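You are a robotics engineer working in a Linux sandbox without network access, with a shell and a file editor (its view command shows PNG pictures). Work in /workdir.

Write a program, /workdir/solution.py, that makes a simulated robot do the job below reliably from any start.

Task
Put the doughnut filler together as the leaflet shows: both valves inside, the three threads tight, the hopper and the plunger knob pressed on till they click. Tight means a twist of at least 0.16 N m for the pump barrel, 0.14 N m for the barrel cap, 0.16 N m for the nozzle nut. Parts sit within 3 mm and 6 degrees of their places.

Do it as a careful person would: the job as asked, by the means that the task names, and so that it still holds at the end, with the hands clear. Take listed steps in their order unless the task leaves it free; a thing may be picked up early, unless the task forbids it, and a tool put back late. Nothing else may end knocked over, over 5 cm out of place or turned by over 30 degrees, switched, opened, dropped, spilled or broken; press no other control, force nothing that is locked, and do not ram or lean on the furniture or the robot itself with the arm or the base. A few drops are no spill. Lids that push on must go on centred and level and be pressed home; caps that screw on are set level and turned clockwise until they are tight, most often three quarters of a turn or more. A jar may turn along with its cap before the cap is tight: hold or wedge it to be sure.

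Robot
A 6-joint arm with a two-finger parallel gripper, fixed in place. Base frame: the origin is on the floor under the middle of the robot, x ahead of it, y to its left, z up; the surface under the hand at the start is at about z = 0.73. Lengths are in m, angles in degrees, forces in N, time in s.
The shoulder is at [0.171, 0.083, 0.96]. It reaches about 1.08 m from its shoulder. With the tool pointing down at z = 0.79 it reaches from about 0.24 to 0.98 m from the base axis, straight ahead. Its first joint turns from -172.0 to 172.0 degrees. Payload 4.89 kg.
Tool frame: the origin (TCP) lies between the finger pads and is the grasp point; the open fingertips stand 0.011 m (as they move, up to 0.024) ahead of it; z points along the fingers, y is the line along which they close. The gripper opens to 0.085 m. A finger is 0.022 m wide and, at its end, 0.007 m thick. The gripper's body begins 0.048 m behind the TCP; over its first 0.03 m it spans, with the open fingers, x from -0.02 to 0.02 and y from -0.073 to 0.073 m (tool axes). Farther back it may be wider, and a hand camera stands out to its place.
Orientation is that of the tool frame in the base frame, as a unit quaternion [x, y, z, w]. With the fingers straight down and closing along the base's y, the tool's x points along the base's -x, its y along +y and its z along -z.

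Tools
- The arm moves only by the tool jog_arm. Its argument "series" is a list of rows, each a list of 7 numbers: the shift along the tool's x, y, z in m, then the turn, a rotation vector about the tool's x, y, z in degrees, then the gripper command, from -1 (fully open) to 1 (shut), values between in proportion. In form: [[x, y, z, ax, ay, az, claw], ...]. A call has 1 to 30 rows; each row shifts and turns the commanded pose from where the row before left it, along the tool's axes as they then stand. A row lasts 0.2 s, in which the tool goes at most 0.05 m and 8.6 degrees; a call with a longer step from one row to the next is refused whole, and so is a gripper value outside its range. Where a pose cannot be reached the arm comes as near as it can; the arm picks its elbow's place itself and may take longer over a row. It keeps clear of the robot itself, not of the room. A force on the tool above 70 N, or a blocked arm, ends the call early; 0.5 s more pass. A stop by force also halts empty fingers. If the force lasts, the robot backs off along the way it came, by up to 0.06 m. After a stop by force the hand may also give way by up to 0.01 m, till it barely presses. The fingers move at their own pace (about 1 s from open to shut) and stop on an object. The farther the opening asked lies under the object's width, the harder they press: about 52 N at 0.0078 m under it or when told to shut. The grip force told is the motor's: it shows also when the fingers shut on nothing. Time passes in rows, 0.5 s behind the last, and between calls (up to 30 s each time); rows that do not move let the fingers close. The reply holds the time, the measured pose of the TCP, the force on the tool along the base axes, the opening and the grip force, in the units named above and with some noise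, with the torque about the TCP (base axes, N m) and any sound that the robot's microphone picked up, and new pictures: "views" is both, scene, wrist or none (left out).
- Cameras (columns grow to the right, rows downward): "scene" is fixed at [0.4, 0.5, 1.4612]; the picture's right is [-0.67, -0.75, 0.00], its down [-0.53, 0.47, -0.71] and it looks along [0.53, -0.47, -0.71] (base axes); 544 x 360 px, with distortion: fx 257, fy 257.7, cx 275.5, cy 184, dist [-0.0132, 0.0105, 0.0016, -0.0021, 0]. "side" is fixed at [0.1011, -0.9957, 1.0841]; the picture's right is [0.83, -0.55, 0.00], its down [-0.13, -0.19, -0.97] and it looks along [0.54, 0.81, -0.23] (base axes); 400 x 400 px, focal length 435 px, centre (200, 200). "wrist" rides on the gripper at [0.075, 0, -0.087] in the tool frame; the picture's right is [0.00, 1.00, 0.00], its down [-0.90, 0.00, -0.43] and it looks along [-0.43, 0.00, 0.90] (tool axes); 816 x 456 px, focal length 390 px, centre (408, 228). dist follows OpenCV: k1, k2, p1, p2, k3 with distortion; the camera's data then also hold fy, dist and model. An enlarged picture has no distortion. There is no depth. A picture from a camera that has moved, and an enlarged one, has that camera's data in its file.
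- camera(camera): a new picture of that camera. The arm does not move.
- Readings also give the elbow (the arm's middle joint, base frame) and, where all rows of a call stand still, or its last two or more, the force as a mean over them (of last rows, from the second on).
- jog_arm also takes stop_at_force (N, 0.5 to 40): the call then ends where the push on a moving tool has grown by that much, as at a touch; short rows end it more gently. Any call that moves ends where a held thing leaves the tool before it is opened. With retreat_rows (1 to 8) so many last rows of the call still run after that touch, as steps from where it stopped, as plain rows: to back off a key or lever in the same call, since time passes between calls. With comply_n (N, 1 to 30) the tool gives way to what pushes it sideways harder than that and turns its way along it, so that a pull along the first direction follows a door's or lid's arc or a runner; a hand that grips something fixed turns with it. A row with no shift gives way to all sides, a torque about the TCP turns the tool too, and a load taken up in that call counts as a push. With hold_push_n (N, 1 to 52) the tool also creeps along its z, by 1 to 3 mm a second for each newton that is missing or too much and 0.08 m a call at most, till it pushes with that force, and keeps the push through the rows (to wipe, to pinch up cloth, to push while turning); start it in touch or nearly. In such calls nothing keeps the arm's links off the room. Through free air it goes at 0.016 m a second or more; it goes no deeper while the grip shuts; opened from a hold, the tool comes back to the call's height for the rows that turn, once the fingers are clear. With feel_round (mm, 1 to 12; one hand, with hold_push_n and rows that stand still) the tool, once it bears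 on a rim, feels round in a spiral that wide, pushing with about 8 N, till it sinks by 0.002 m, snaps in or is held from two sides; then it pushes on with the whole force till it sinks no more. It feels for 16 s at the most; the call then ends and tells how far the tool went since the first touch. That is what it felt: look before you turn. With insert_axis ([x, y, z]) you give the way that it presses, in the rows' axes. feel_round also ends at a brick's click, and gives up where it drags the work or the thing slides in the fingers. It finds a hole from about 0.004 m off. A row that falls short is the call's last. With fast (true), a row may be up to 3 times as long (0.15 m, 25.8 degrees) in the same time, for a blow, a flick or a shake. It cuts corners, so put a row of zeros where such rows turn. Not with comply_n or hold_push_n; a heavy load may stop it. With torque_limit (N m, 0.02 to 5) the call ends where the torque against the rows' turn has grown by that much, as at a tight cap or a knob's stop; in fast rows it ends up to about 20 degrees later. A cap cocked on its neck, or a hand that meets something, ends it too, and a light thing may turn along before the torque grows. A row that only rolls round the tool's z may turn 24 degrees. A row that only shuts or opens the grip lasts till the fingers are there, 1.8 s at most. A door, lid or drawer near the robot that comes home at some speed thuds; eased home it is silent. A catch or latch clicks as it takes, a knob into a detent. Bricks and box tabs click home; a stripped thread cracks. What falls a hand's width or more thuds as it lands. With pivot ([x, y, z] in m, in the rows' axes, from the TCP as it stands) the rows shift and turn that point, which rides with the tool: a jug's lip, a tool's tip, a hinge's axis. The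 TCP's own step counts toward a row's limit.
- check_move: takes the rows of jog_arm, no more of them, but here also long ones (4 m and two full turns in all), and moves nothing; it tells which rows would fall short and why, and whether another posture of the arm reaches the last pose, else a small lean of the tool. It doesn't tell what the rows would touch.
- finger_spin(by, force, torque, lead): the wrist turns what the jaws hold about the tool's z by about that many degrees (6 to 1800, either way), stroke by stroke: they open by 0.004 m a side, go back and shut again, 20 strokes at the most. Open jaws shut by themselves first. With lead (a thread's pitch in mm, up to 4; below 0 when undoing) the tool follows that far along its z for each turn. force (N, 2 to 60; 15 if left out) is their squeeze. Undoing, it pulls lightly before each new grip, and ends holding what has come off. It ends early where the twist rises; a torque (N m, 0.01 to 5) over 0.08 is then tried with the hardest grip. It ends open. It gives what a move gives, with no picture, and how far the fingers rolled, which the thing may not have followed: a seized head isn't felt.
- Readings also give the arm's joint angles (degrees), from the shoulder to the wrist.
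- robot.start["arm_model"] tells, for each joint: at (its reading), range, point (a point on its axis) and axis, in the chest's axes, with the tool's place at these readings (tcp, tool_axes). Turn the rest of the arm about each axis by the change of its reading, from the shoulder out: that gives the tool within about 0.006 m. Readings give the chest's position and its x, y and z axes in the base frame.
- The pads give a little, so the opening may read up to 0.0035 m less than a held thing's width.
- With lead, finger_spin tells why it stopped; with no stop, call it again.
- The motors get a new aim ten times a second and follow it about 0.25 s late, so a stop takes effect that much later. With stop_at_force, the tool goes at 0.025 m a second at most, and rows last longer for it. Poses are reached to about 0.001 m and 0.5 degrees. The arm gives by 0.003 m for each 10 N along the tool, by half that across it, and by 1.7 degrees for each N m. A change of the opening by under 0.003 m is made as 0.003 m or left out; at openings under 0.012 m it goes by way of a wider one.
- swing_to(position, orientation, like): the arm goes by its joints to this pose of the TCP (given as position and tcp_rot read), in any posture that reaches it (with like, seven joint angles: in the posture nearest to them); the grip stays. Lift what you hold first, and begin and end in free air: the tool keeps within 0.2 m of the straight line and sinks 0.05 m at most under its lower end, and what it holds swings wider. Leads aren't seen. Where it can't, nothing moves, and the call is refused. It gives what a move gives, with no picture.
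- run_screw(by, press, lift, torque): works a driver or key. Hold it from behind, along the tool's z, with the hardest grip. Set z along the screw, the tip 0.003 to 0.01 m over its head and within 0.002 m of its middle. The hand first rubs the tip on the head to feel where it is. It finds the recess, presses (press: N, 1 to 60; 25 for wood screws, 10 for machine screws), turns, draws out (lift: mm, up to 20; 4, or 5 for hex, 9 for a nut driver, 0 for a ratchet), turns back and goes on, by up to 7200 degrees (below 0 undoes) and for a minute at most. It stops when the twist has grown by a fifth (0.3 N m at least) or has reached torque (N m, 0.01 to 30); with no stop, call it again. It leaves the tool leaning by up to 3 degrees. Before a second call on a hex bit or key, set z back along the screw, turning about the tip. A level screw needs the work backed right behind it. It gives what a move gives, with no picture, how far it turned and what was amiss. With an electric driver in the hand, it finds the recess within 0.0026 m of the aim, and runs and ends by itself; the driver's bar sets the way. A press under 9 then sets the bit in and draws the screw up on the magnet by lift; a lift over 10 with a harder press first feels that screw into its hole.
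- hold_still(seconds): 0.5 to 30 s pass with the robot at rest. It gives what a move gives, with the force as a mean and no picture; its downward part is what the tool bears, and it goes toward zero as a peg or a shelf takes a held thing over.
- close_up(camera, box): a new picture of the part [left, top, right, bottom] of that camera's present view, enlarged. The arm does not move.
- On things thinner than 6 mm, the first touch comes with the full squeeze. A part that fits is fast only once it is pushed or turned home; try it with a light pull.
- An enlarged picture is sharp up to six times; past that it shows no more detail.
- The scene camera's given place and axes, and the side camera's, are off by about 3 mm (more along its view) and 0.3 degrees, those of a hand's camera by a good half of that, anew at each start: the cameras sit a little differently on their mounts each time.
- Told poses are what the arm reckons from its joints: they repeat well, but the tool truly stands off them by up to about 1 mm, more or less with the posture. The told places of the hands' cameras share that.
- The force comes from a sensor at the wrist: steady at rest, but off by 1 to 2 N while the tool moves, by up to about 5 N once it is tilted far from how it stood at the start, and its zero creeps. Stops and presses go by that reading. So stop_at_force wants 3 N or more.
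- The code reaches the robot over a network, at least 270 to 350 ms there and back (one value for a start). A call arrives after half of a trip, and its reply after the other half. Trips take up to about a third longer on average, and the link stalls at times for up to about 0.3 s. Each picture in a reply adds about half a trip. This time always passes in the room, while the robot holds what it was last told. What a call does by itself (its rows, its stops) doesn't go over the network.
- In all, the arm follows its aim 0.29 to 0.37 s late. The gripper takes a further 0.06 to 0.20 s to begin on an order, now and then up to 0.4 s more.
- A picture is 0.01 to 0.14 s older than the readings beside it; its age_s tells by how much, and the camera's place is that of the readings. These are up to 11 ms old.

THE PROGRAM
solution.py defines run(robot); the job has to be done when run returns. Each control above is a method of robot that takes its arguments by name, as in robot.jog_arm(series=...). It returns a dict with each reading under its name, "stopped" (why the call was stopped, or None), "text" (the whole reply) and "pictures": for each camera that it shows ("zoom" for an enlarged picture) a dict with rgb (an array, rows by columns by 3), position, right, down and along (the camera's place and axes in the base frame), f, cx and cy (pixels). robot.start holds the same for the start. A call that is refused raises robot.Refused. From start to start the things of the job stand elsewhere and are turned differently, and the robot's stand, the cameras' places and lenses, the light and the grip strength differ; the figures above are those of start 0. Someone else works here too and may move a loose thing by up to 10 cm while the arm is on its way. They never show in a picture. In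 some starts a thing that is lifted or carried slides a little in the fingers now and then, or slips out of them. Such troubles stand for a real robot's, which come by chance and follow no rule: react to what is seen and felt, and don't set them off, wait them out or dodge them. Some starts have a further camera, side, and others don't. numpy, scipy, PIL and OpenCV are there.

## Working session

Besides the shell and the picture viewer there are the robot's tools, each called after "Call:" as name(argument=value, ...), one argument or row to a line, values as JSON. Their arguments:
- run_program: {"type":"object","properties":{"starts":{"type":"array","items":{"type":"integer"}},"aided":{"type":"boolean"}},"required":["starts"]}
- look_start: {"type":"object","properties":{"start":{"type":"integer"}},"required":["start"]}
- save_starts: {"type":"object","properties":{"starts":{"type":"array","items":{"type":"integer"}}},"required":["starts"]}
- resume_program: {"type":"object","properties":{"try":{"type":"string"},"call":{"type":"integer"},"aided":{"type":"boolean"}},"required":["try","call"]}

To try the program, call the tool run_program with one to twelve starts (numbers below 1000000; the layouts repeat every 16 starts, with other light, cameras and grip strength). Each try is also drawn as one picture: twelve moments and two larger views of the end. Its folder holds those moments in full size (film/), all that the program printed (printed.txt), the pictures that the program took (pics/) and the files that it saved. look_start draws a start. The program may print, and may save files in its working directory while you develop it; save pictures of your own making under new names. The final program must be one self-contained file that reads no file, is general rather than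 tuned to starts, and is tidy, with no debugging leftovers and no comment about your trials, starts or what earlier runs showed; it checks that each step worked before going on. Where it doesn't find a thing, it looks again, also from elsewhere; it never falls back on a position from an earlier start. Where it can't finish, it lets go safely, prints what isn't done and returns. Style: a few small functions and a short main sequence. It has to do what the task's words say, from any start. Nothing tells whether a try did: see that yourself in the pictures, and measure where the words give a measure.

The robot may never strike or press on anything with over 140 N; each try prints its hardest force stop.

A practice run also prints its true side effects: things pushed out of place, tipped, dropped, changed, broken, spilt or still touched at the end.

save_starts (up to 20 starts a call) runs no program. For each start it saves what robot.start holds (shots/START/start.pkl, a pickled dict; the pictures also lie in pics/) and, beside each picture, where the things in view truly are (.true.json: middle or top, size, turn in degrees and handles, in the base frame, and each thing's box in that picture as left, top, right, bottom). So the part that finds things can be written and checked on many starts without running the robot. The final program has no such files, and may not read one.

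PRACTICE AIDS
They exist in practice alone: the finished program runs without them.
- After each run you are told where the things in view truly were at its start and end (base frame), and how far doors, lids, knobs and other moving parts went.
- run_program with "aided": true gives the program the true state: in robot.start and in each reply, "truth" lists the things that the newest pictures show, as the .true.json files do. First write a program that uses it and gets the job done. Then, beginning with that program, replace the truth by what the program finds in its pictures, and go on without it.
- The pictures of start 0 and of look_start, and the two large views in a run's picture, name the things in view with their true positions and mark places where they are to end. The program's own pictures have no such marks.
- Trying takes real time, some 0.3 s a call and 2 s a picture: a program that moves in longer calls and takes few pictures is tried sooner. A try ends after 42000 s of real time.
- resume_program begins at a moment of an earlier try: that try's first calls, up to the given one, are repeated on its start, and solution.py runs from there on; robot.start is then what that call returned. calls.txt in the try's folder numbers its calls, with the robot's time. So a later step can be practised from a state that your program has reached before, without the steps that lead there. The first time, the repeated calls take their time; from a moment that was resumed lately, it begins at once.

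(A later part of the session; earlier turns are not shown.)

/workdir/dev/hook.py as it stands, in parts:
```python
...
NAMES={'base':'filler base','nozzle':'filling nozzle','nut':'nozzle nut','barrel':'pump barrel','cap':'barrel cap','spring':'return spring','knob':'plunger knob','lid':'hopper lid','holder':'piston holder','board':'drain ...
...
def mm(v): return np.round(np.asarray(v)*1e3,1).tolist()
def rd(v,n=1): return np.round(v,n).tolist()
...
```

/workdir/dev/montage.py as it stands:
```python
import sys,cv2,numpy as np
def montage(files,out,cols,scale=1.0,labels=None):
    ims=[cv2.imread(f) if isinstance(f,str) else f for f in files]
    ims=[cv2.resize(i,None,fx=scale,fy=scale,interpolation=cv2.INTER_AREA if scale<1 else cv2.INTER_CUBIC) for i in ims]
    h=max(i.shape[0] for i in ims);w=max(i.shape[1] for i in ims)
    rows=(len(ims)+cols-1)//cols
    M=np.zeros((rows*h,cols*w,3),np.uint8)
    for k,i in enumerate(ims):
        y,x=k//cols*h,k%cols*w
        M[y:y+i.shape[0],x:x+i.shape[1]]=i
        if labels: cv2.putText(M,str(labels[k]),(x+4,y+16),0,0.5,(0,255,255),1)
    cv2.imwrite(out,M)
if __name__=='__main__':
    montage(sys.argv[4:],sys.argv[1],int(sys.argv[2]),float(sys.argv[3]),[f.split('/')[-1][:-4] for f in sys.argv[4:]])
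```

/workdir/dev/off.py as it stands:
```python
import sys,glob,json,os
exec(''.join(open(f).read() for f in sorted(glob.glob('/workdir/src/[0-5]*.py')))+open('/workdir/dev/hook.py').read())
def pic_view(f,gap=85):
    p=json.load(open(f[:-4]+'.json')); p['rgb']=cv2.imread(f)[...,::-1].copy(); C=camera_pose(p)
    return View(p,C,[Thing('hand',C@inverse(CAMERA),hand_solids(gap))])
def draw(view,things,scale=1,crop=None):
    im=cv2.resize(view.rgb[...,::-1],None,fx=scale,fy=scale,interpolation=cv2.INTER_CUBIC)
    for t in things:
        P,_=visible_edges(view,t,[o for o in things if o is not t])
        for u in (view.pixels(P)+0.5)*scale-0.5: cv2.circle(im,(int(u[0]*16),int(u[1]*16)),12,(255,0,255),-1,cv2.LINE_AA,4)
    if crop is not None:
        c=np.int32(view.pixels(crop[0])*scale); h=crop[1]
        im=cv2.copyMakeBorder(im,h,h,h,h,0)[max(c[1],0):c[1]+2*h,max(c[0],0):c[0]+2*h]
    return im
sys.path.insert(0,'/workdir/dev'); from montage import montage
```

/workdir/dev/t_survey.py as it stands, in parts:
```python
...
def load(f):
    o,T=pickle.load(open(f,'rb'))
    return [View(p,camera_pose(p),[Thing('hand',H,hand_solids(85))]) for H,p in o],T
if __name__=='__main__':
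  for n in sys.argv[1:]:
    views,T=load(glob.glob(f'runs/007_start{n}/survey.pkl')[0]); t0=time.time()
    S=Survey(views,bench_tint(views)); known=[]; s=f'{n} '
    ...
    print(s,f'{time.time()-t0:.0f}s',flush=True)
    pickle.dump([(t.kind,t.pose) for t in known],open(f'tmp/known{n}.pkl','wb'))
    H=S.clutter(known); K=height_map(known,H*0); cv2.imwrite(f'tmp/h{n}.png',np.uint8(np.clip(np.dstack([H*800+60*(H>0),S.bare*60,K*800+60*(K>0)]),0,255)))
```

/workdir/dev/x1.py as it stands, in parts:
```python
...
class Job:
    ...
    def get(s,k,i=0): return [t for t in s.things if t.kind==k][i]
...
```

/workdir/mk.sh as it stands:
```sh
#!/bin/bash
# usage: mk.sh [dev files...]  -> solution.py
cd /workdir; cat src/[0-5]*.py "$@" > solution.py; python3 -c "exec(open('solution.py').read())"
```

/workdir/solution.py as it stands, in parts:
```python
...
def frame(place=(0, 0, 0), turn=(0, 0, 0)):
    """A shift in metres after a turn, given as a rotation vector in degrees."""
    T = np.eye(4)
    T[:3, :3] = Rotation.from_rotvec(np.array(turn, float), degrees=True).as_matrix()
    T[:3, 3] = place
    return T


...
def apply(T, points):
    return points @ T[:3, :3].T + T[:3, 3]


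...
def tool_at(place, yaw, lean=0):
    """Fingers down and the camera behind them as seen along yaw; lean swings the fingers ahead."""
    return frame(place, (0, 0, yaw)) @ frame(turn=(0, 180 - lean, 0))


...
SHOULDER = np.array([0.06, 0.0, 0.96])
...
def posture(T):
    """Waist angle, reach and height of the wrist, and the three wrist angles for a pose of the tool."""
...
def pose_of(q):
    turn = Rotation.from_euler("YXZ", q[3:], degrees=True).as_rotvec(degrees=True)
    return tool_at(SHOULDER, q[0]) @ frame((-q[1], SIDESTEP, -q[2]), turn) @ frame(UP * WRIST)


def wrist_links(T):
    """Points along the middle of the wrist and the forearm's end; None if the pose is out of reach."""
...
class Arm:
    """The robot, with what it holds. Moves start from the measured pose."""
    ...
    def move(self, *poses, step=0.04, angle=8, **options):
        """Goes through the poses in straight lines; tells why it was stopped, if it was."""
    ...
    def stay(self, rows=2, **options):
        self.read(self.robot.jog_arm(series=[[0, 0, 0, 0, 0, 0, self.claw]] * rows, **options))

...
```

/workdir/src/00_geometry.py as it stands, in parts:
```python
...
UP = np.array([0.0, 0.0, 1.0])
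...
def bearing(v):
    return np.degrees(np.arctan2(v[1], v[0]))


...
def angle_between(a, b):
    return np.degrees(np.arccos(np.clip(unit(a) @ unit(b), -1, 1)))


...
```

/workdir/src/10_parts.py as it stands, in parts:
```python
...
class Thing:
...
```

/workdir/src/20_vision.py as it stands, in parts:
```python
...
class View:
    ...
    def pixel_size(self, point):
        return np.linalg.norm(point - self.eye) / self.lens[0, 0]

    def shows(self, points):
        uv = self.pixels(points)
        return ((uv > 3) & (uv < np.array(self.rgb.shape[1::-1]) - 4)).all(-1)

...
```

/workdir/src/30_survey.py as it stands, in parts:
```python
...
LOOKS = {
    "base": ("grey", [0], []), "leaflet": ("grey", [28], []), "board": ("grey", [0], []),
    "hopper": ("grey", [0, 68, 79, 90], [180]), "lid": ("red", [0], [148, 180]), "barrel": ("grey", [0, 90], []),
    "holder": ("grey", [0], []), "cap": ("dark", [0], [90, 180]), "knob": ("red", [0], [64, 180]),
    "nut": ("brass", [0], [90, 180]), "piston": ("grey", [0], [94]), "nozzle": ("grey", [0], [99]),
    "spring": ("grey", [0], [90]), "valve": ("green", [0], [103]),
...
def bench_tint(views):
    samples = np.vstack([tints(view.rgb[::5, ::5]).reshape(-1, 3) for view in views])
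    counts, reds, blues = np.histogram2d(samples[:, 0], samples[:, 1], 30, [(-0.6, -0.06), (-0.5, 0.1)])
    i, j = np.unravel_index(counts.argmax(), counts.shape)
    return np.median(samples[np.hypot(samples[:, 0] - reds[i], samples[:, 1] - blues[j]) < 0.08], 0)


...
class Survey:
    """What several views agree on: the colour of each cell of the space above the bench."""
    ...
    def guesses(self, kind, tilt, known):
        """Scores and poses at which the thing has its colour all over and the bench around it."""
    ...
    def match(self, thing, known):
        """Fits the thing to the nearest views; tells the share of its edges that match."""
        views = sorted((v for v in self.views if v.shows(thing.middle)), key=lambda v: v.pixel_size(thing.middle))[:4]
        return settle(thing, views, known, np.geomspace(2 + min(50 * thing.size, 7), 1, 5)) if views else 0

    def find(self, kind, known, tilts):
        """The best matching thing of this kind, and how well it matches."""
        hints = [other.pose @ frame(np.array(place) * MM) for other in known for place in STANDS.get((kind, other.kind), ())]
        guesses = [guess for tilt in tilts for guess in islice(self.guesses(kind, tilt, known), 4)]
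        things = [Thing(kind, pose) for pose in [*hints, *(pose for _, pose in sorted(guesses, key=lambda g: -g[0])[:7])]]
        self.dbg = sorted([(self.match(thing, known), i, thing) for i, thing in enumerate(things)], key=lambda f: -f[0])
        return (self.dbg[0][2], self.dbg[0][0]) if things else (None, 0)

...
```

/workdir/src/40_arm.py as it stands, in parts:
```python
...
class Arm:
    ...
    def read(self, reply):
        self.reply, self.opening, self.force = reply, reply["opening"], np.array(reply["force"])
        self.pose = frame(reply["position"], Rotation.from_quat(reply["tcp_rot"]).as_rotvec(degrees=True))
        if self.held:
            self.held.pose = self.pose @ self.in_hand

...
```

Call:
run_program(
  starts=[2],
  aided=true,
)

```text
start 2: the program ran to its end; ended at 1175 s after 724 calls; force stops 0; side effects: none; picture: runs/014_start2/film.png
truly, at the start (base frame, m): filler base middle [0.579, -0.228, 0.76], turned -90.0 degrees; valve middle [0.392, 0.01, 0.748], turned 29.0 degrees; valve middle [0.349, -0.273, 0.748], turned -141.0 degrees; piston middle [0.603, -0.472, 0.791], turned -114.0 degrees; return spring middle [0.536, -0.427, 0.745], turned -17.0 degrees; filling nozzle middle [0.624, -0.549, 0.772], turned 135.0 degrees; hopper lid middle [0.417, 0.131, 0.747], turned -74.0 degrees; pump barrel middle [0.712, -0.604, 0.749], turned 18.0 degrees; barrel cap middle [0.452, -0.468, 0.738], turned 174.0 degrees; plunger knob middle [0.68, -0.344, 0.744], turned -8.0 degrees; nozzle nut middle [0.408, -0.337, 0.738], turned 144.0 degrees; hopper middle [0.648, -0.006, 0.802], turned -86.0 degrees; piston holder middle [0.603, -0.472, 0.741], turned -114.0 degrees
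truly, at the end (base frame, m): filler base middle [0.574, -0.231, 0.76], turned -93.0 degrees; valve middle [0.578, -0.154, 0.789], turned 17.0 degrees; valve middle [0.571, -0.315, 0.79], turned -124.0 degrees; piston middle [0.523, -0.184, 0.761], turned -33.0 degrees; return spring middle [0.584, -0.206, 0.779], turned -15.0 degrees; filling nozzle middle [0.571, -0.314, 0.827], turned 133.0 degrees; hopper lid middle [0.417, 0.131, 0.747], turned -74.0 degrees; pump barrel middle [0.711, -0.6, 0.749], turned 106.0 degrees; barrel cap middle [0.507, -0.538, 0.738], turned 174.0 degrees; plunger knob middle [0.578, -0.238, 0.794], turned 3.0 degrees; nozzle nut middle [0.57, -0.315, 0.784], turned -168.0 degrees; hopper middle [0.648, -0.006, 0.802], turned -86.0 degrees; draining board middle [0.604, -0.021, 0.739], turned -86.0 degrees; leaflet middle [0.855, -0.301, 0.863], turned -93.0 degrees
25.7] was [0.1, 0.3, 25.4] axis [1.2, 0.3] F [-0.7, -0.5, -0.8]
 held 0.24 foot [-1.7, -0.1, 24.7] was [-1.0, 0.4, 25.7] axis [3.8, 0.2] F [-1.0, -0.6, -0.5]
 mate 0.01 0.89 moved [0.1, -0.1, -0.0]
 off [-0.2, -0.0, 0.2]
 set z 118.9 F [-0.7, -0.7, -0.2] T [0.1, -0.09, 0.02] w 39.2 0.0 
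 foot at 94.2 off [-1.2, 1.8]
spin z 117.0 F [-0.6, -0.4, -0.3] T [0.05, -0.07, 0.02] w 0.0 41.6 mean force: [-0.7, -0.38, -0.39] | fingers rolled: 150.0 | strokes: 2 | stopped: the grip shut on nothing
spin z 117.0 F [-0.7, -0.3, -0.3] T [0.05, -0.08, 0.01] w 0.0 41.5 mean force: [-0.72, -0.37, -0.42] | fingers rolled: 0.0 | strokes: 0 | stopped: the jaws are shut, and hold nothing
spin z 117.0 F [-0.7, -0.2, -0.5] T [0.03, -0.07, 0.01] w 0.0 41.5 mean force: [-0.74, -0.34, -0.42] | fingers rolled: 0.0 | strokes: 0 | stopped: the jaws are shut, and hold nothing
 after 0.11 [-1.0, 0.5, 0.2] foot z 92.5
([574.0, -231.0], -93.0)
spring cost 0.02 fit 0.6 moved [1.1, -1.0, -3.1]
 gripped z 36.0 F [-1.0, -0.2, -0.1] T [0.01, -0.14, 0.02] w 17.5 45.9 mean force: [-0.91, -0.09, -0.14]
 held 0.71 foot [-0.8, 0.0, 40.5] was [0.8, -0.0, 39.1] axis [0.6, 0.3] F [-1.3, -0.2, -1.2]
 held 0.7 foot [-1.6, 0.2, 41.4] was [-0.8, 0.0, 40.5] axis [0.6, 0.2] F [-0.8, -0.1, -0.1]
 mate 0.01 0.12 moved [1.0, -0.5, 0.0]
 off [-0.2, 0.1, 0.1]
 set z 151.0 F [-0.4, -0.1, -0.1] T [0.01, -0.05, 0.01] w 17.5 45.3 
 foot at 109.6 off [-1.3, 1.6]
 after 0.13 [-0.8, 0.5, -1.0] foot z 108.5
knob cost 0.05 fit 0.72 moved [1.6, 0.3, 0.6]
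 gripped z 39.7 F [-0.7, -0.1, -0.1] T [0.01, -0.11, 0.02] w 38.8 50.7 mean force: [-0.65, -0.12, -0.09]
 held 0.72 foot [-0.5, 0.5, 39.8] was [-0.3, -0.3, 39.6] axis [1.0, 0.1] F [-0.8, 0.0, -1.1]
 held 0.66 foot [-0.9, 0.4, 40.3] was [-0.5, 0.5, 39.8] axis [1.4, 0.2] F [-0.9, -0.3, -0.4]
 mate 0.01 0.05 moved [-0.3, -0.3, -0.0]
 off [0.0, 0.0, 0.2]
 set z 184.4 F [-0.5, 0.3, 0.1] T [-0.03, -0.07, 0.01] w 38.8 50.2 
 foot at 144.1 off [-0.7, 1.0]
 pressed z 140.0 F [-0.9, 0.4, -0.1] T [-0.05, -0.13, 0.02] w 38.8 51.1 mean force: [-0.67, -0.11, -0.11]
 foot at 99.7
 pressed z 91.5 F [-0.7, 0.3, -0.5] T [-0.04, -0.11, 0.02] w 38.8 50.6 mean force: [-0.67, -0.21, -0.35]
 foot at 51.2
 pressed z 89.9 F [-8.9, 8.0, 44.2] T [-0.08, 0.31, -0.05] w 38.8 50.4 mean force: [-8.3, 6.34, 34.03]
 foot at 49.6
 after 0.94 [0.2, 0.1, -0.1] foot z 48.8
{'name': 'hopper', 'centre': [0.648, -0.006, 0.802], 'size': [0.094, 0.092, 0.131], 'yaw': -86.0, 'tilt': 0, 'foot_top_z': [0.737, 0.868]}
```

```bash
cd /workdir && sed -n '/@@@/,$p' runs/014_start2/printed.txt | cut -c1-220 | head -105; ls runs/014_start2/*.jpg | xargs -n1 basename | tr '\n' ' '
```

```text
@@@
30.0 75.9 [-3.8, -2.0, 0.5] [0.01, 0.02, 0.02] 
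60.0 75.9 [-0.8, -1.3, -3.5] [-0.01, 0.23, 0.06] 
90.0 75.9 [0.6, 0.4, -0.0] [0.03, 0.31, 0.06] 
120.0 75.9 [2.7, -3.5, -1.4] [0.16, 0.43, 0.13] 
150.0 74.8 [0.1, -0.6, -0.4] [0.05, 0.17, -0.03] 
180.0 74.9 [1.3, 0.8, -0.1] [-0.01, 0.2, 0.01] 
210.0 74.8 [4.9, 0.8, -0.0] [0.01, 0.4, 0.08] 
239.0 74.8 [2.2, -2.6, -0.0] [0.12, 0.41, 0.12] 
269.0 75.4 [-0.9, -2.2, -0.7] [0.04, 0.12, 0.01] 
299.0 75.1 [0.9, 0.3, -0.3] [0.01, 0.28, 0.03] 
329.0 75.2 [2.5, 0.7, 0.2] [-0.06, 0.37, 0.06] 
360.0 75.0 [1.9, -3.2, 0.2] [0.19, 0.44, 0.07] 
390.0 75.0 [0.3, 0.4, 0.4] [-0.06, 0.08, 0.0] 
420.0 74.8 [0.7, -0.1, -0.1] [0.06, 0.26, 0.02] 
450.0 74.9 [2.3, 0.7, 0.1] [-0.02, 0.37, 0.09] 
480.0 74.8 [1.7, 0.3, 0.3] [0.04, 0.37, 0.08] 
510.0 75.1 [3.2, -0.5, -0.4] [0.0, 0.18, 0.01] 
540.0 75.0 [1.6, 0.3, 0.1] [0.05, 0.24, 0.04] 
569.0 75.0 [5.2, 0.8, 0.1] [0.02, 0.35, 0.09] 
599.0 75.0 [1.9, 0.4, 0.6] [-0.19, 0.31, 0.09] 
629.0 75.3 [0.5, -4.5, -0.2] [-0.04, 0.25, -0.01] 
659.0 75.1 [0.9, 0.1, -0.0] [0.06, 0.18, 0.01] 
689.0 75.0 [2.3, 0.0, 0.3] [0.04, 0.37, 0.03] 
717.0 74.8 [2.8, -0.2, 0.4] [0.03, 0.42, 0.13] stopped in row 4: the torque grew by the amount asked; the commanded pose is now the measu
718.0 75.0 [-2.5, -1.5, 0.5] [0.19, -0.02, -0.36] stopped in row 2: the torque grew by the amount asked; the commanded pose is now the measu
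721.0 75.0 [-0.2, -1.2, -0.0] [0.08, 0.0, -0.36] stopped in row 3: the torque grew by the amount asked; the commanded pose is now the measu
724.0 74.7 [-1.2, -0.7, 0.5] [0.04, -0.01, -0.33] stopped in row 3: the torque grew by the amount asked; the commanded pose is now the measu
732.0 74.9 [-1.1, 1.0, 0.7] [-0.08, 0.07, -0.31] stopped in row 3: the torque grew by the amount asked; the commanded pose is now the measu
740.0 74.8 [-3.4, -0.3, 0.6] [0.09, -0.0, -0.33] stopped in row 3: the torque grew by the amount asked; the commanded pose is now the measu
742.0 74.8 [-0.9, -0.4, 0.0] [0.03, 0.09, -0.34] stopped in row 3: the torque grew by the amount asked; the commanded pose is now the measu
745.0 74.7 [0.3, -1.5, 0.1] [0.12, 0.12, -0.2] stopped in row 3: the torque grew by the amount asked; the commanded pose is now the measu
745.0 74.7 [-0.5, -0.7, 0.2] [0.1, 0.05, -0.18] stopped in row 2: the torque grew by the amount asked; the commanded pose is now the measu
746.0 74.7 [-0.4, -0.7, 0.2] [0.1, 0.04, -0.15] stopped in row 2: the torque grew by the amount asked; the commanded pose is now the measu
746.0 74.7 [-0.1, -0.3, 0.2] [0.04, 0.07, -0.11] stopped in row 2: the torque grew by the amount asked; the commanded pose is now the measu
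747.0 74.6 [-0.6, -0.4, 0.2] [0.07, 0.02, -0.14] stopped in row 2: the torque grew by the amount asked; the commanded pose is now the measu
747.0 74.6 [-0.2, -0.2, 0.1] [0.03, 0.06, -0.11] stopped in row 2: the torque grew by the amount asked; the commanded pose is now the measu
748.0 74.2 [-1.2, -0.1, 0.4] [0.07, 0.04, -0.13] stopped in row 2: the torque grew by the amount asked; the commanded pose is now the measu
748.0 74.2 [-2.0, 0.5, 0.4] [0.06, 0.08, -0.1] stopped in row 2: the torque grew by the amount asked; the commanded pose is now the measu
749.0 74.1 [-2.3, 0.9, 0.5] [-0.01, 0.05, -0.12] stopped in row 2: the torque grew by the amount asked; the commanded pose is now the measu
751.0 73.9 [-3.0, 0.7, 0.8] [0.07, 0.05, -0.34] stopped in row 2: the torque grew by the amount asked; the commanded pose is now the measu
754.0 74.0 [-2.5, 0.3, 0.2] [0.16, 0.06, -0.34] stopped in row 3: the torque grew by the amount asked; the commanded pose is now the measu
758.0 74.2 [-2.0, 1.8, 0.7] [0.09, -0.0, -0.33] stopped in row 3: the torque grew by the amount asked; the commanded pose is now the measu
761.0 73.8 [-1.0, 2.2, 0.2] [0.12, 0.07, -0.34] stopped in row 3: the torque grew by the amount asked; the commanded pose is now the measu
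768.0 73.9 [-2.8, 4.0, 0.8] [0.15, 0.1, -0.3] stopped in row 3: the torque grew by the amount asked; the commanded pose is now the measu
770.0 73.9 [1.0, -2.8, 0.4] [0.08, 0.12, -0.35] stopped in row 3: the torque grew by the amount asked; the commanded pose is now the measu
773.0 73.8 [0.3, -0.9, 0.1] [0.07, 0.23, -0.24] stopped in row 3: the torque grew by the amount asked; the commanded pose is now the measu
777.0 73.9 [-1.4, 1.3, 0.7] [0.04, 0.19, -0.26] stopped in row 3: the torque grew by the amount asked; the commanded pose is now the measu
784.0 73.9 [-1.3, 7.2, 1.2] [0.06, 0.2, -0.25] stopped in row 3: the torque grew by the amount asked; the commanded pose is now the measu
789.0 74.2 [-1.7, 6.8, 1.7] [0.06, 0.1, -0.23] stopped in row 3: the torque grew by the amount asked; the commanded pose is now the measu
799.0 74.6 [-3.0, -0.3, 0.8] [0.02, 0.11, 0.04] stopped in row 4: the torque grew by the amount asked; the commanded pose is now the measu
815.0 75.7 [-3.9, -2.1, 0.9] [0.25, 0.41, 0.03] stopped in row 4: the torque grew by the amount asked; the commanded pose is now the measu
830.0 76.4 [-5.1, -0.3, 0.8] [0.25, -0.04, -0.11] stopped in row 4: the torque grew by the amount asked; the commanded pose is now the measu
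841.0 77.4 [1.9, 0.5, 0.5] [-0.23, -0.09, -0.27] stopped in row 3: the torque grew by the amount asked; the commanded pose is now the measu
845.0 77.6 [-5.1, -1.8, 1.1] [0.04, 0.02, -0.26] stopped in row 3: the torque grew by the amount asked; the commanded pose is now the measu
848.0 77.6 [-3.7, -1.1, 1.8] [-0.0, -0.07, -0.33] stopped in row 3: the torque grew by the amount asked; the commanded pose is now the measu
852.0 78.3 [-10.4, 4.0, 5.6] [-0.05, 0.07, -0.32] stopped in row 3: the torque grew by the amount asked; the commanded pose is now the measu
866.0 80.5 [-6.8, 3.8, 5.5] [0.0, 0.04, -0.11] stopped in row 4: the torque grew by the amount asked; the commanded pose is now the measu
896.0 81.7 [-2.4, 4.4, 3.0] [0.18, 0.11, 0.03] 
925.0 82.8 [2.9, 5.4, 2.1] [0.1, 0.26, 0.12] 
955.0 83.6 [6.8, 5.7, 3.4] [0.06, 0.31, 0.19] 
985.0 86.5 [-2.6, 0.4, 7.3] [0.15, 0.12, -0.0] 
1015.0 86.8 [-1.5, -1.7, 3.2] [0.15, 0.23, -0.02] 
1045.0 87.2 [0.6, -0.7, 2.5] [0.18, 0.3, 0.02] 
1075.0 88.3 [2.1, -0.4, 0.0] [0.1, 0.34, 0.08] 
1105.0 87.7 [0.5, -0.7, 0.3] [0.1, 0.11, -0.07] 
1135.0 88.1 [0.8, -0.8, 0.3] [0.13, 0.18, -0.06] 
1165.0 87.9 [1.6, -1.0, 0.4] [0.22, 0.3, 0.04] 
1195.0 88.0 [2.2, -0.6, 0.2] [0.12, 0.38, 0.12] 
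1225.0 88.4 [-0.5, -0.9, 0.2] [0.14, -0.02, -0.13] 
1255.0 88.1 [0.8, -0.8, 0.1] [0.15, 0.17, -0.06] 
1286.0 88.3 [1.9, -1.1, -0.3] [0.23, 0.33, 0.07] 
1316.0 87.9 [2.2, -0.7, 0.5] [0.11, 0.37, 0.1] 
1346.0 87.9 [-0.2, -0.9, 0.3] [0.14, 0.02, -0.12] 
1376.0 88.0 [1.0, -0.5, 0.2] [0.11, 0.21, -0.02] 
1406.0 88.5 [1.4, -0.8, 0.3] [0.14, 0.26, 0.02] 
1436.0 88.2 [1.6, -0.8, 0.2] [0.15, 0.3, 0.09] 
 after 0.26 [0.5, -0.2, 2.0] foot z 58.2
@@@
lying 0.35506275069905996
[inf, inf, 0.52, 0.38]
 gripped z 45.8 F [0.9, -0.9, 2.7] T [0.0, 0.11, 0.02] w 36.4 49.8 mean force: [0.54, -0.9, 1.53]
 held 0.14 foot [-45.5, 0.2, 66.5] was [-46.7, 0.3, 66.7] axis [45.9, -0.1] F [0.6, -0.4, -0.2]
stand 0.3246237447445886 220
 held 0.2 foot [-46.0, 0.5, 68.0] was [-45.5, 0.2, 66.5] axis [45.4, -0.3] F [0.9, -1.4, 0.4]
 stood z 67.7 F [1.1, -1.1, 0.5] T [0.04, 0.2, 0.21] w 29.0 0.1 
 after 0.19 [0.3, 0.9, -0.2] foot z -10.3
barrel cost 0.01 fit 0.2 moved [1.1, 0.2, -1.4]
 gripped z 79.1 F [-1.1, -0.3, 0.4] T [0.03, -0.16, 0.01] w 29.0 0.1 mean force: [-1.23, -0.3, 0.26]
 held 0.18 foot [-0.3, 0.7, 80.6] was [0.3, 0.1, 80.5] axis [0.4, 0.0] F [-0.8, 0.1, -0.8]
 held 0.16 foot [1.5, 0.9, 81.4] was [-0.3, 0.7, 80.6] axis [-2.0, 0.1] F [-0.7, -0.4, 0.5]
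 mate 0.01 0.32 moved [-0.9, -0.5, -0.2]
 off [-0.2, 0.1, -0.1]
 set z 110.7 F [-0.6, -0.5, 0.3] T [0.07, -0.08, 0.01] w 29.0 0.0 
 foot at 29.3 off [-0.3, 0.5]
spin z 110.7 F [-0.5, -0.3, 0.4] T [0.04, -0.08, 0.01] w 0.0 38.4 mean force: [-0.51, -0.46, 0.38] | fingers rolled: 0.0 | strokes: 0 | stopped: the jaws are shut, and hold nothing
spin z 110.7 F [-0.4, -0.4, 0.1] T [0.05, -0.05, 0.02] w 0.0 38.2 mean force: [-0.5, -0.45, 0.37] | fingers rolled: 0.0 | strokes: 0 | stopped: the jaws are shut, and hold nothing
spin z 110.7 F [-0.5, -0.5, 0.2] T [0.06, -0.07, 0.01] w 0.0 38.4 mean force: [-0.52, -0.47, 0.34] | fingers rolled: 0.0 | strokes: 0 | stopped: the jaws are shut, and hold nothing
 after 0.11 [0.5, 0.9, -1.4] foot z 27.9
([574.0, -231.0], -93.0)
piston cost 0.01 fit 0.86 moved [1.7, -0.5, -0.1]
 gripped z 124.4 F [-0.2, -0.3, 0.1] T [-0.01, -0.04, 0.0] w 10.1 52.1 mean force: [-0.2, -0.22, -0.03]
 held 0.85 foot [1.1, -0.1, 118.7] was [0.1, -0.4, 121.0] axis [0.5, 0.2] F [-0.9, -0.4, -1.6]
 held 0.84 foot [0.2, -0.1, 120.4] was [1.1, -0.1, 118.7] axis [1.4, 0.2] F [-0.6, -0.6, -0.5]
 mate 0.01 0.2 moved [0.5, 1.1, 0.0]
o001_valve_hover.jpg o002_valve_held.jpg o003_valve_held.jpg o004_valve_over.jpg o005_valve_done.jpg o006_valve_hover.jpg o007_valve_held.jpg o008_valve_held.jpg o009_valve_over.jpg o010_valve_done.jpg o011_nozzle_hover.jpg o012_nozzle_held.jpg o013_nozzle_held.jpg o014_nozzle_over.jpg o015_nozzle_done.jpg o016_nut_hover.jpg o017_nut_held.jpg o018_nut_held.jpg o019_nut_over.jpg o020_nut_done.jpg o021_lying.jpg o022_barrel_held.jpg o023_barrel_held.jpg o024_barrel_done.jpg o025_barrel_hover.jpg o026_barrel_held.jpg o027_barrel_held.jpg o028_barrel_over.jpg o029_barrel_done.jpg o030_piston_hover.jpg o031_piston_held.jpg o032_piston_held.jpg o033_piston_over.jpg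 o034_piston_done.jpg o035_cap_hover.jpg o036_cap_held.jpg o037_cap_held.jpg o038_cap_over.jpg o039_cap_done.jpg o040_spring_hover.jpg o041_spring_held.jpg o042_spring_held.jpg o043_spring_over.jpg o044_spring_done.jpg o045_knob_hover.jpg o046_knob_held.jpg o047_knob_held.jpg o048_knob_over.jpg o049_knob_done.jpg 
```

```bash
cd /workdir && r=runs/014_start2; sed -n '/^nut cost/,/@@@/p;/^cap cost/,+3p;/MOVED/p' $r/printed.txt | cut -c1-200; python3 dev/montage.py tmp/a.png 3 0.6 $r/o02[0-4]*.jpg $r/o035*.jpg
```

```text
nut cost 0.0 fit 0.89 moved [0.8, 0.5, 0.0]
 gripped z 26.7 F [-0.1, -0.6, 0.0] T [0.09, -0.01, 0.01] w 41.6 50.8 mean force: [-0.15, -0.59, -0.17]
 held 0.86 foot [-5.9, 0.4, 26.8] was [-6.5, -0.2, 27.1] axis [28.9, 0.2] F [-0.3, -0.6, -1.4]
 held 0.87 foot [-6.8, 0.3, 26.6] was [-5.9, 0.4, 26.8] axis [28.9, 0.2] F [-1.2, -0.3, -0.5]
 mate 2.64 0.54 moved [0.0, 0.1, -0.0]
 off [0.0, -0.0, 0.1]
 set z 76.4 F [-1.9, -0.7, -0.1] T [0.07, -0.19, -0.04] w 41.6 50.1 stopped in row 19: F
 foot at 50.0 off [0.0, 0.5]
@@@
cap cost 0.01 fit 0.82 moved [0.9, -0.2, -0.4]
 gripped z 25.0 F [-0.6, 0.0, 0.0] T [0.01, -0.07, 0.01] w 39.2 0.1 mean force: [-0.57, -0.06, -0.01]
 held 0.12 foot [-1.0, 0.4, 25.7] was [0.1, 0.3, 25.4] axis [1.2, 0.3] F [-0.7, -0.5, -0.8]
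 held 0.24 foot [-1.7, -0.1, 24.7] was [-1.0, 0.4, 25.7] axis [3.8, 0.2] F [-1.0, -0.6, -0.5]
```

View /workdir/tmp/a.png

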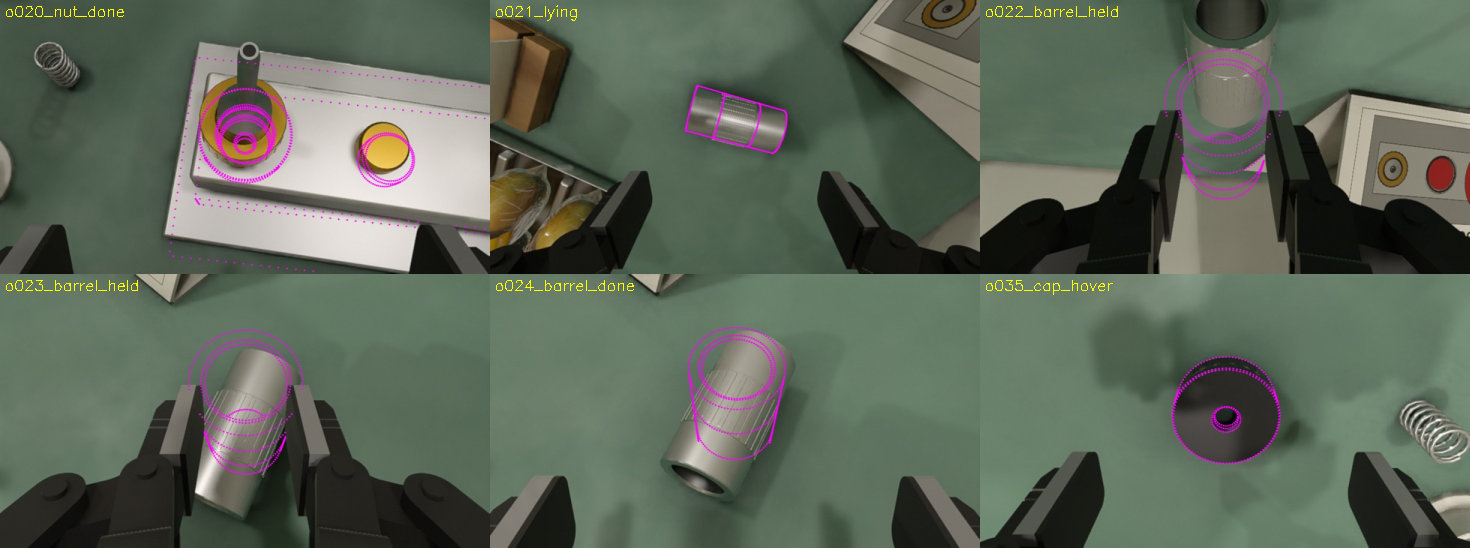

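```bash
cd /workdir
cat > dev/t_dbg.py <<'E'
exec(open('/workdir/dev/t_survey.py').read().split("if __name__")[0])
n,target=sys.argv[1:3]
views,T=load(f'runs/007_start{n}/survey.pkl'); S=Survey(views,bench_tint(views))
known=[Thing(k,p) for k,p in pickle.load(open(f'tmp/known{n}.pkl','rb'))]
known=known[:[t.kind for t in known].index(target)]
tr=[x for x in T if x['name']==NAMES.get(target,target)]; print(tr)
for tilt in LOOKS[target][1]:
    for sc,P in islice(S.guesses(target,tilt,known),5):
        t=Thing(target,P); m0=t.middle; m=S.match(t,known)
        print(tilt,rd(sc,2),mm(m0-tr[0]['centre']),rd(bearing(P[:3,2] if tilt else P[:3,0]),0),'->',rd(m,2),mm(t.middle-tr[0]['centre']),rd(bearing(t.axis),0),rd(angle_between(t.axis,UP),0))
t,sc=S.find(target,known,LOOKS[target][1]); c=np.array(tr[0]['centre'])
V=sorted((v for v in views if v.shows(c)),key=lambda v:v.pixel_size(c))[:4]; k=float(sys.argv[3])
montage([draw(v,[t],k,(c,170)) for v in V],'tmp/a.png',4)
E
python3 dev/t_dbg.py 38 leaflet 0.6; cp tmp/a.png tmp/b1.png; python3 dev/t_dbg.py 47 leaflet 0.6; cp tmp/a.png tmp/b2.png;  python3 dev/t_dbg.py 36 hopper 1.5; cp tmp/a.png tmp/b3.png; python3 dev/montage.py tmp/a.png 1 1 tmp/b[123].png
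```

```text
[{'name': 'leaflet', 'centre': [1.021, 0.246, 0.863], 'size': [0.42, 0.193, 0.265], 'yaw': -91.0, 'tilt': 0, 'foot_top_z': [0.73, 0.995]}]
28 0.550000011920929 [-93.0, 4.0, -0.1] 180.0 -> 0.22 [-90.8, 4.1, -0.8] -179.0 29.0
28 0.5 [-37.0, -92.0, -0.1] 0.0 -> 0.44 [-27.0, -88.6, 0.9] -0.0 30.0
28 0.49000000953674316 [-189.0, 148.0, -0.1] 90.0 -> 0.27 [-191.4, 146.7, 2.4] 90.0 29.0
28 0.49000000953674316 [-61.0, -132.0, -0.1] -150.0 -> 0.28 [-58.6, -135.5, -0.1] -154.0 28.0
28 0.49000000953674316 [-101.0, -28.0, -0.1] -170.0 -> 0.18 [-100.4, -29.0, -0.1] -155.0 29.0
[{'name': 'leaflet', 'centre': [0.814, 0.482, 0.863], 'size': [0.42, 0.193, 0.265], 'yaw': -45.0, 'tilt': 0, 'foot_top_z': [0.73, 0.995]}]
28 0.550000011920929 [-206.0, -8.0, -0.1] -40.0 -> 0.18 [-197.3, -4.6, 0.7] -39.0 27.0
28 0.5299999713897705 [-190.0, 8.0, -0.1] -40.0 -> 0.21 [-193.0, -0.5, -1.7] -39.0 27.0
28 0.5199999809265137 [-166.0, 24.0, -0.1] -40.0 -> 0.18 [-166.8, 24.6, -0.5] -41.0 29.0
28 0.5199999809265137 [-230.0, -24.0, -0.1] -45.0 -> 0.15 [-230.2, -29.1, 1.1] -47.0 27.0
28 0.5099999904632568 [-150.0, 48.0, -0.1] -40.0 -> 0.17 [-152.7, 44.7, -0.8] -42.0 28.0
[{'name': 'hopper', 'centre': [0.79, 0.513, 0.775], 'size': [0.094, 0.092, 0.131], 'yaw': 166.0, 'tilt': 84, 'foot_top_z': [0.722, 0.828]}]
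0 0.5600000023841858 [-166.0, -1031.0, 20.5] 0.0 -> 0.19 [-167.0, -1029.1, 22.3] 140.0 0.0
0 0.5400000214576721 [290.0, -563.0, 20.5] 0.0 -> 0.11 [291.8, -570.8, 18.8] 177.0 0.0
0 0.5400000214576721 [-170.0, -1051.0, 20.5] 0.0 -> 0.22 [-169.0, -1050.1, 20.2] -130.0 0.0
0 0.5299999713897705 [290.0, -587.0, 20.5] 0.0 -> 0.13 [292.3, -588.7, 19.6] 147.0 0.0
0 0.5199999809265137 [238.0, -503.0, 20.5] 0.0 -> 0.08 [240.4, -504.9, 15.5] 48.0 0.0
68 0.6700000166893005 [-136.2, -1055.5, -4.8] 175.0 -> 0.21 [-135.5, -1056.1, -3.2] 176.0 65.0
68 0.6600000262260437 [-176.0, -1068.5, -4.8] 70.0 -> 0.18 [-174.3, -1070.4, -6.3] 70.0 66.0
68 0.6600000262260437 [-152.4, -1037.5, -4.8] -165.0 -> 0.18 [-151.3, -1041.0, -7.5] -164.0 71.0
68 0.6399999856948853 [-157.0, -1084.7, -4.8] 100.0 -> 0.19 [-155.1, -1086.4, -5.9] 99.0 68.0
68 0.6399999856948853 [18.5, 46.8, -4.8] -95.0 -> 0.17 [14.5, 47.5, -1.4] -96.0 69.0
79 0.6700000166893005 [-174.8, -1065.9, -1.1] 75.0 -> 0.15 [-172.9, -1066.9, -2.2] 75.0 81.0
79 0.6700000166893005 [-139.1, -1055.3, -1.1] 175.0 -> 0.21 [-138.4, -1053.9, -2.8] 179.0 84.0
79 0.6499999761581421 [-147.1, -1030.5, -1.1] -170.0 -> 0.2 [-142.8, -1033.7, -6.3] -171.0 82.0
79 0.6299999952316284 [-157.7, -1081.9, -1.1] 95.0 -> 0.18 [-156.1, -1081.2, -0.2] 96.0 80.0
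79 0.6299999952316284 [18.3, 43.9, -1.1] -95.0 -> 0.15 [15.9, 45.0, -3.2] -96.0 75.0
90 0.6299999952316284 [-174.0, -1071.0, 1.0] 80.0 -> 0.17 [-172.4, -1073.8, -3.1] 82.0 94.0
90 0.6000000238418579 [-166.0, -1039.0, 1.0] -15.0 -> 0.15 [-162.4, -1041.6, -3.5] -19.0 91.0
90 0.6000000238418579 [-190.0, -1031.0, 1.0] -25.0 -> 0.1 [-186.4, -1036.6, 0.7] -21.0 93.0
90 0.5899999737739563 [-142.0, -1039.0, 1.0] -175.0 -> 0.22 [-139.9, -1043.6, -4.2] -176.0 90.0
90 0.5899999737739563 [-174.0, -1055.0, 1.0] -70.0 -> 0.17 [-171.8, -1055.2, 0.6] -70.0 95.0
```

View /workdir/tmp/a.png

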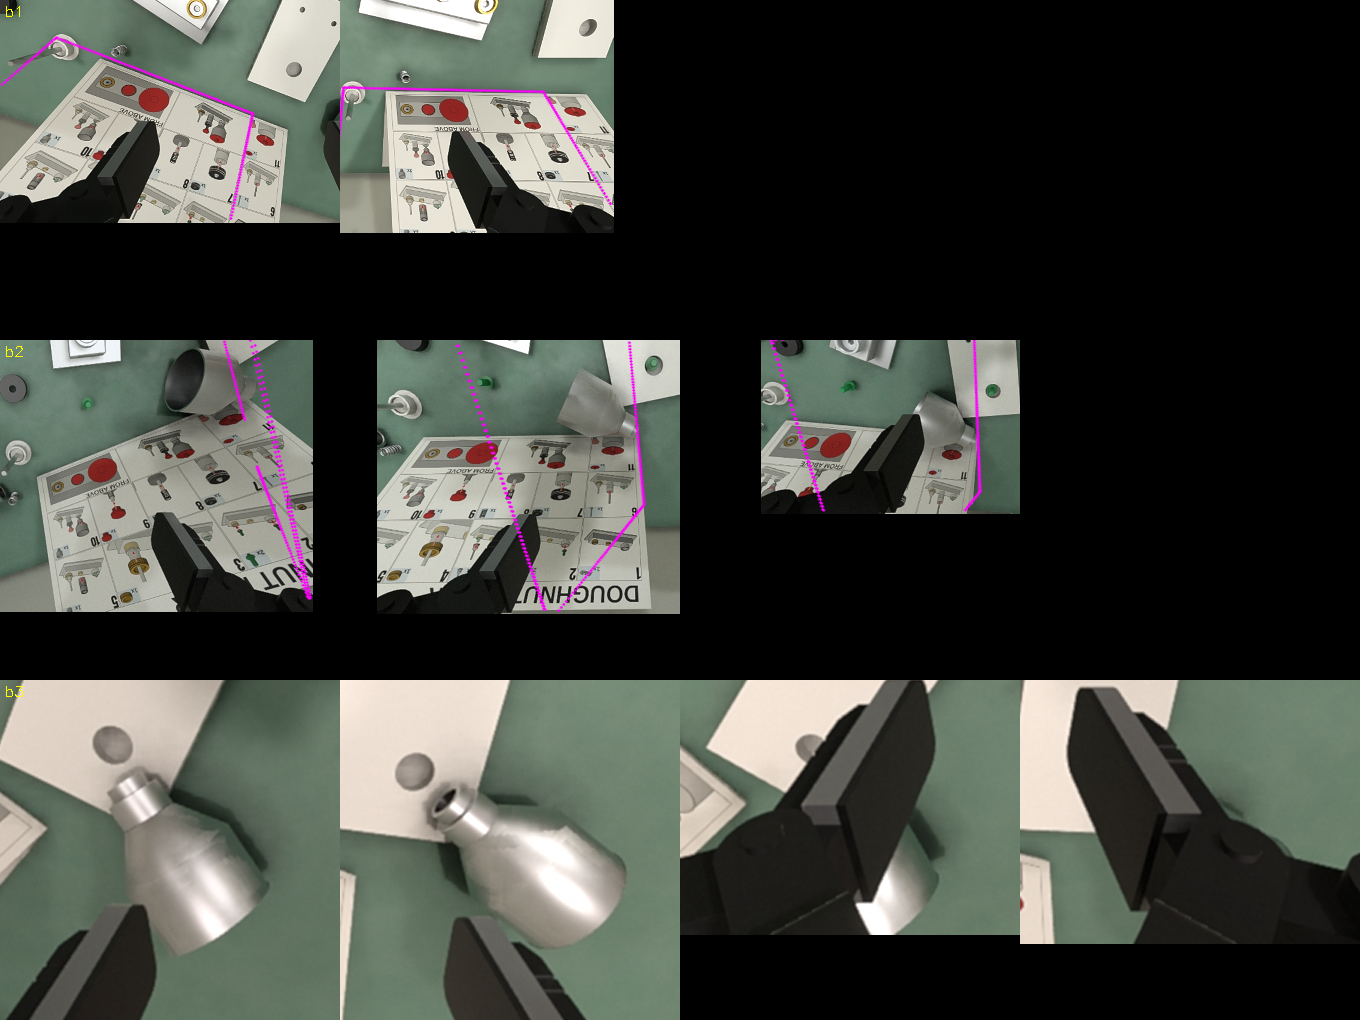

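```bash
cd /workdir && cat > dev/m6.py <<'E'
def lookouts():
    for radius, turn, bearings in ((0.42, 0, (-56, -28, 0, 28, 56)), (0.6, -90, (62, 42, 22, 2, -18, -38)),
                                   (0.79, 90, (-52, -37, -22, -7, 8, 23, 38))):
        for b in bearings:
            yield tool_at(apply(frame((SHOULDER[0], 0, 1.1), (0, 0, b)), np.array([radius, 0, 0])), b + turn)
def run(robot):
    arm=Arm(robot); out=[]; T={}
    for P in lookouts():
        a,b=posture(arm.pose),posture(P); n=int(np.max(np.abs(b - a) / (2.5, 0.03, 0.03, 5, 5, 7))) + 2
        r=arm.move(*[pose_of(q) for q in np.linspace(a,b,n)[1:]]); arm.stay(1)
        if r: print(r)
        rep=robot.camera(camera='wrist'); out.append((arm.pose,rep['pictures']['wrist']))
        for x in rep['truth']+robot.start['truth']: T[x['name'],tuple(np.round(x['centre'][:2],2)) if x['name']=='valve' else 0]=x
    pickle.dump((out,list(T.values())),open('survey.pkl','wb'))
E
./mk.sh dev/hook.py dev/m6.py && python3 -c "
exec(open('solution.py').read())
print([wrist_links(P) is not None for P in lookouts()])"
```

```text
[True, True, True, True, True, True, True, True, True, True, True, True, True, True, True, True, True, True]
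```

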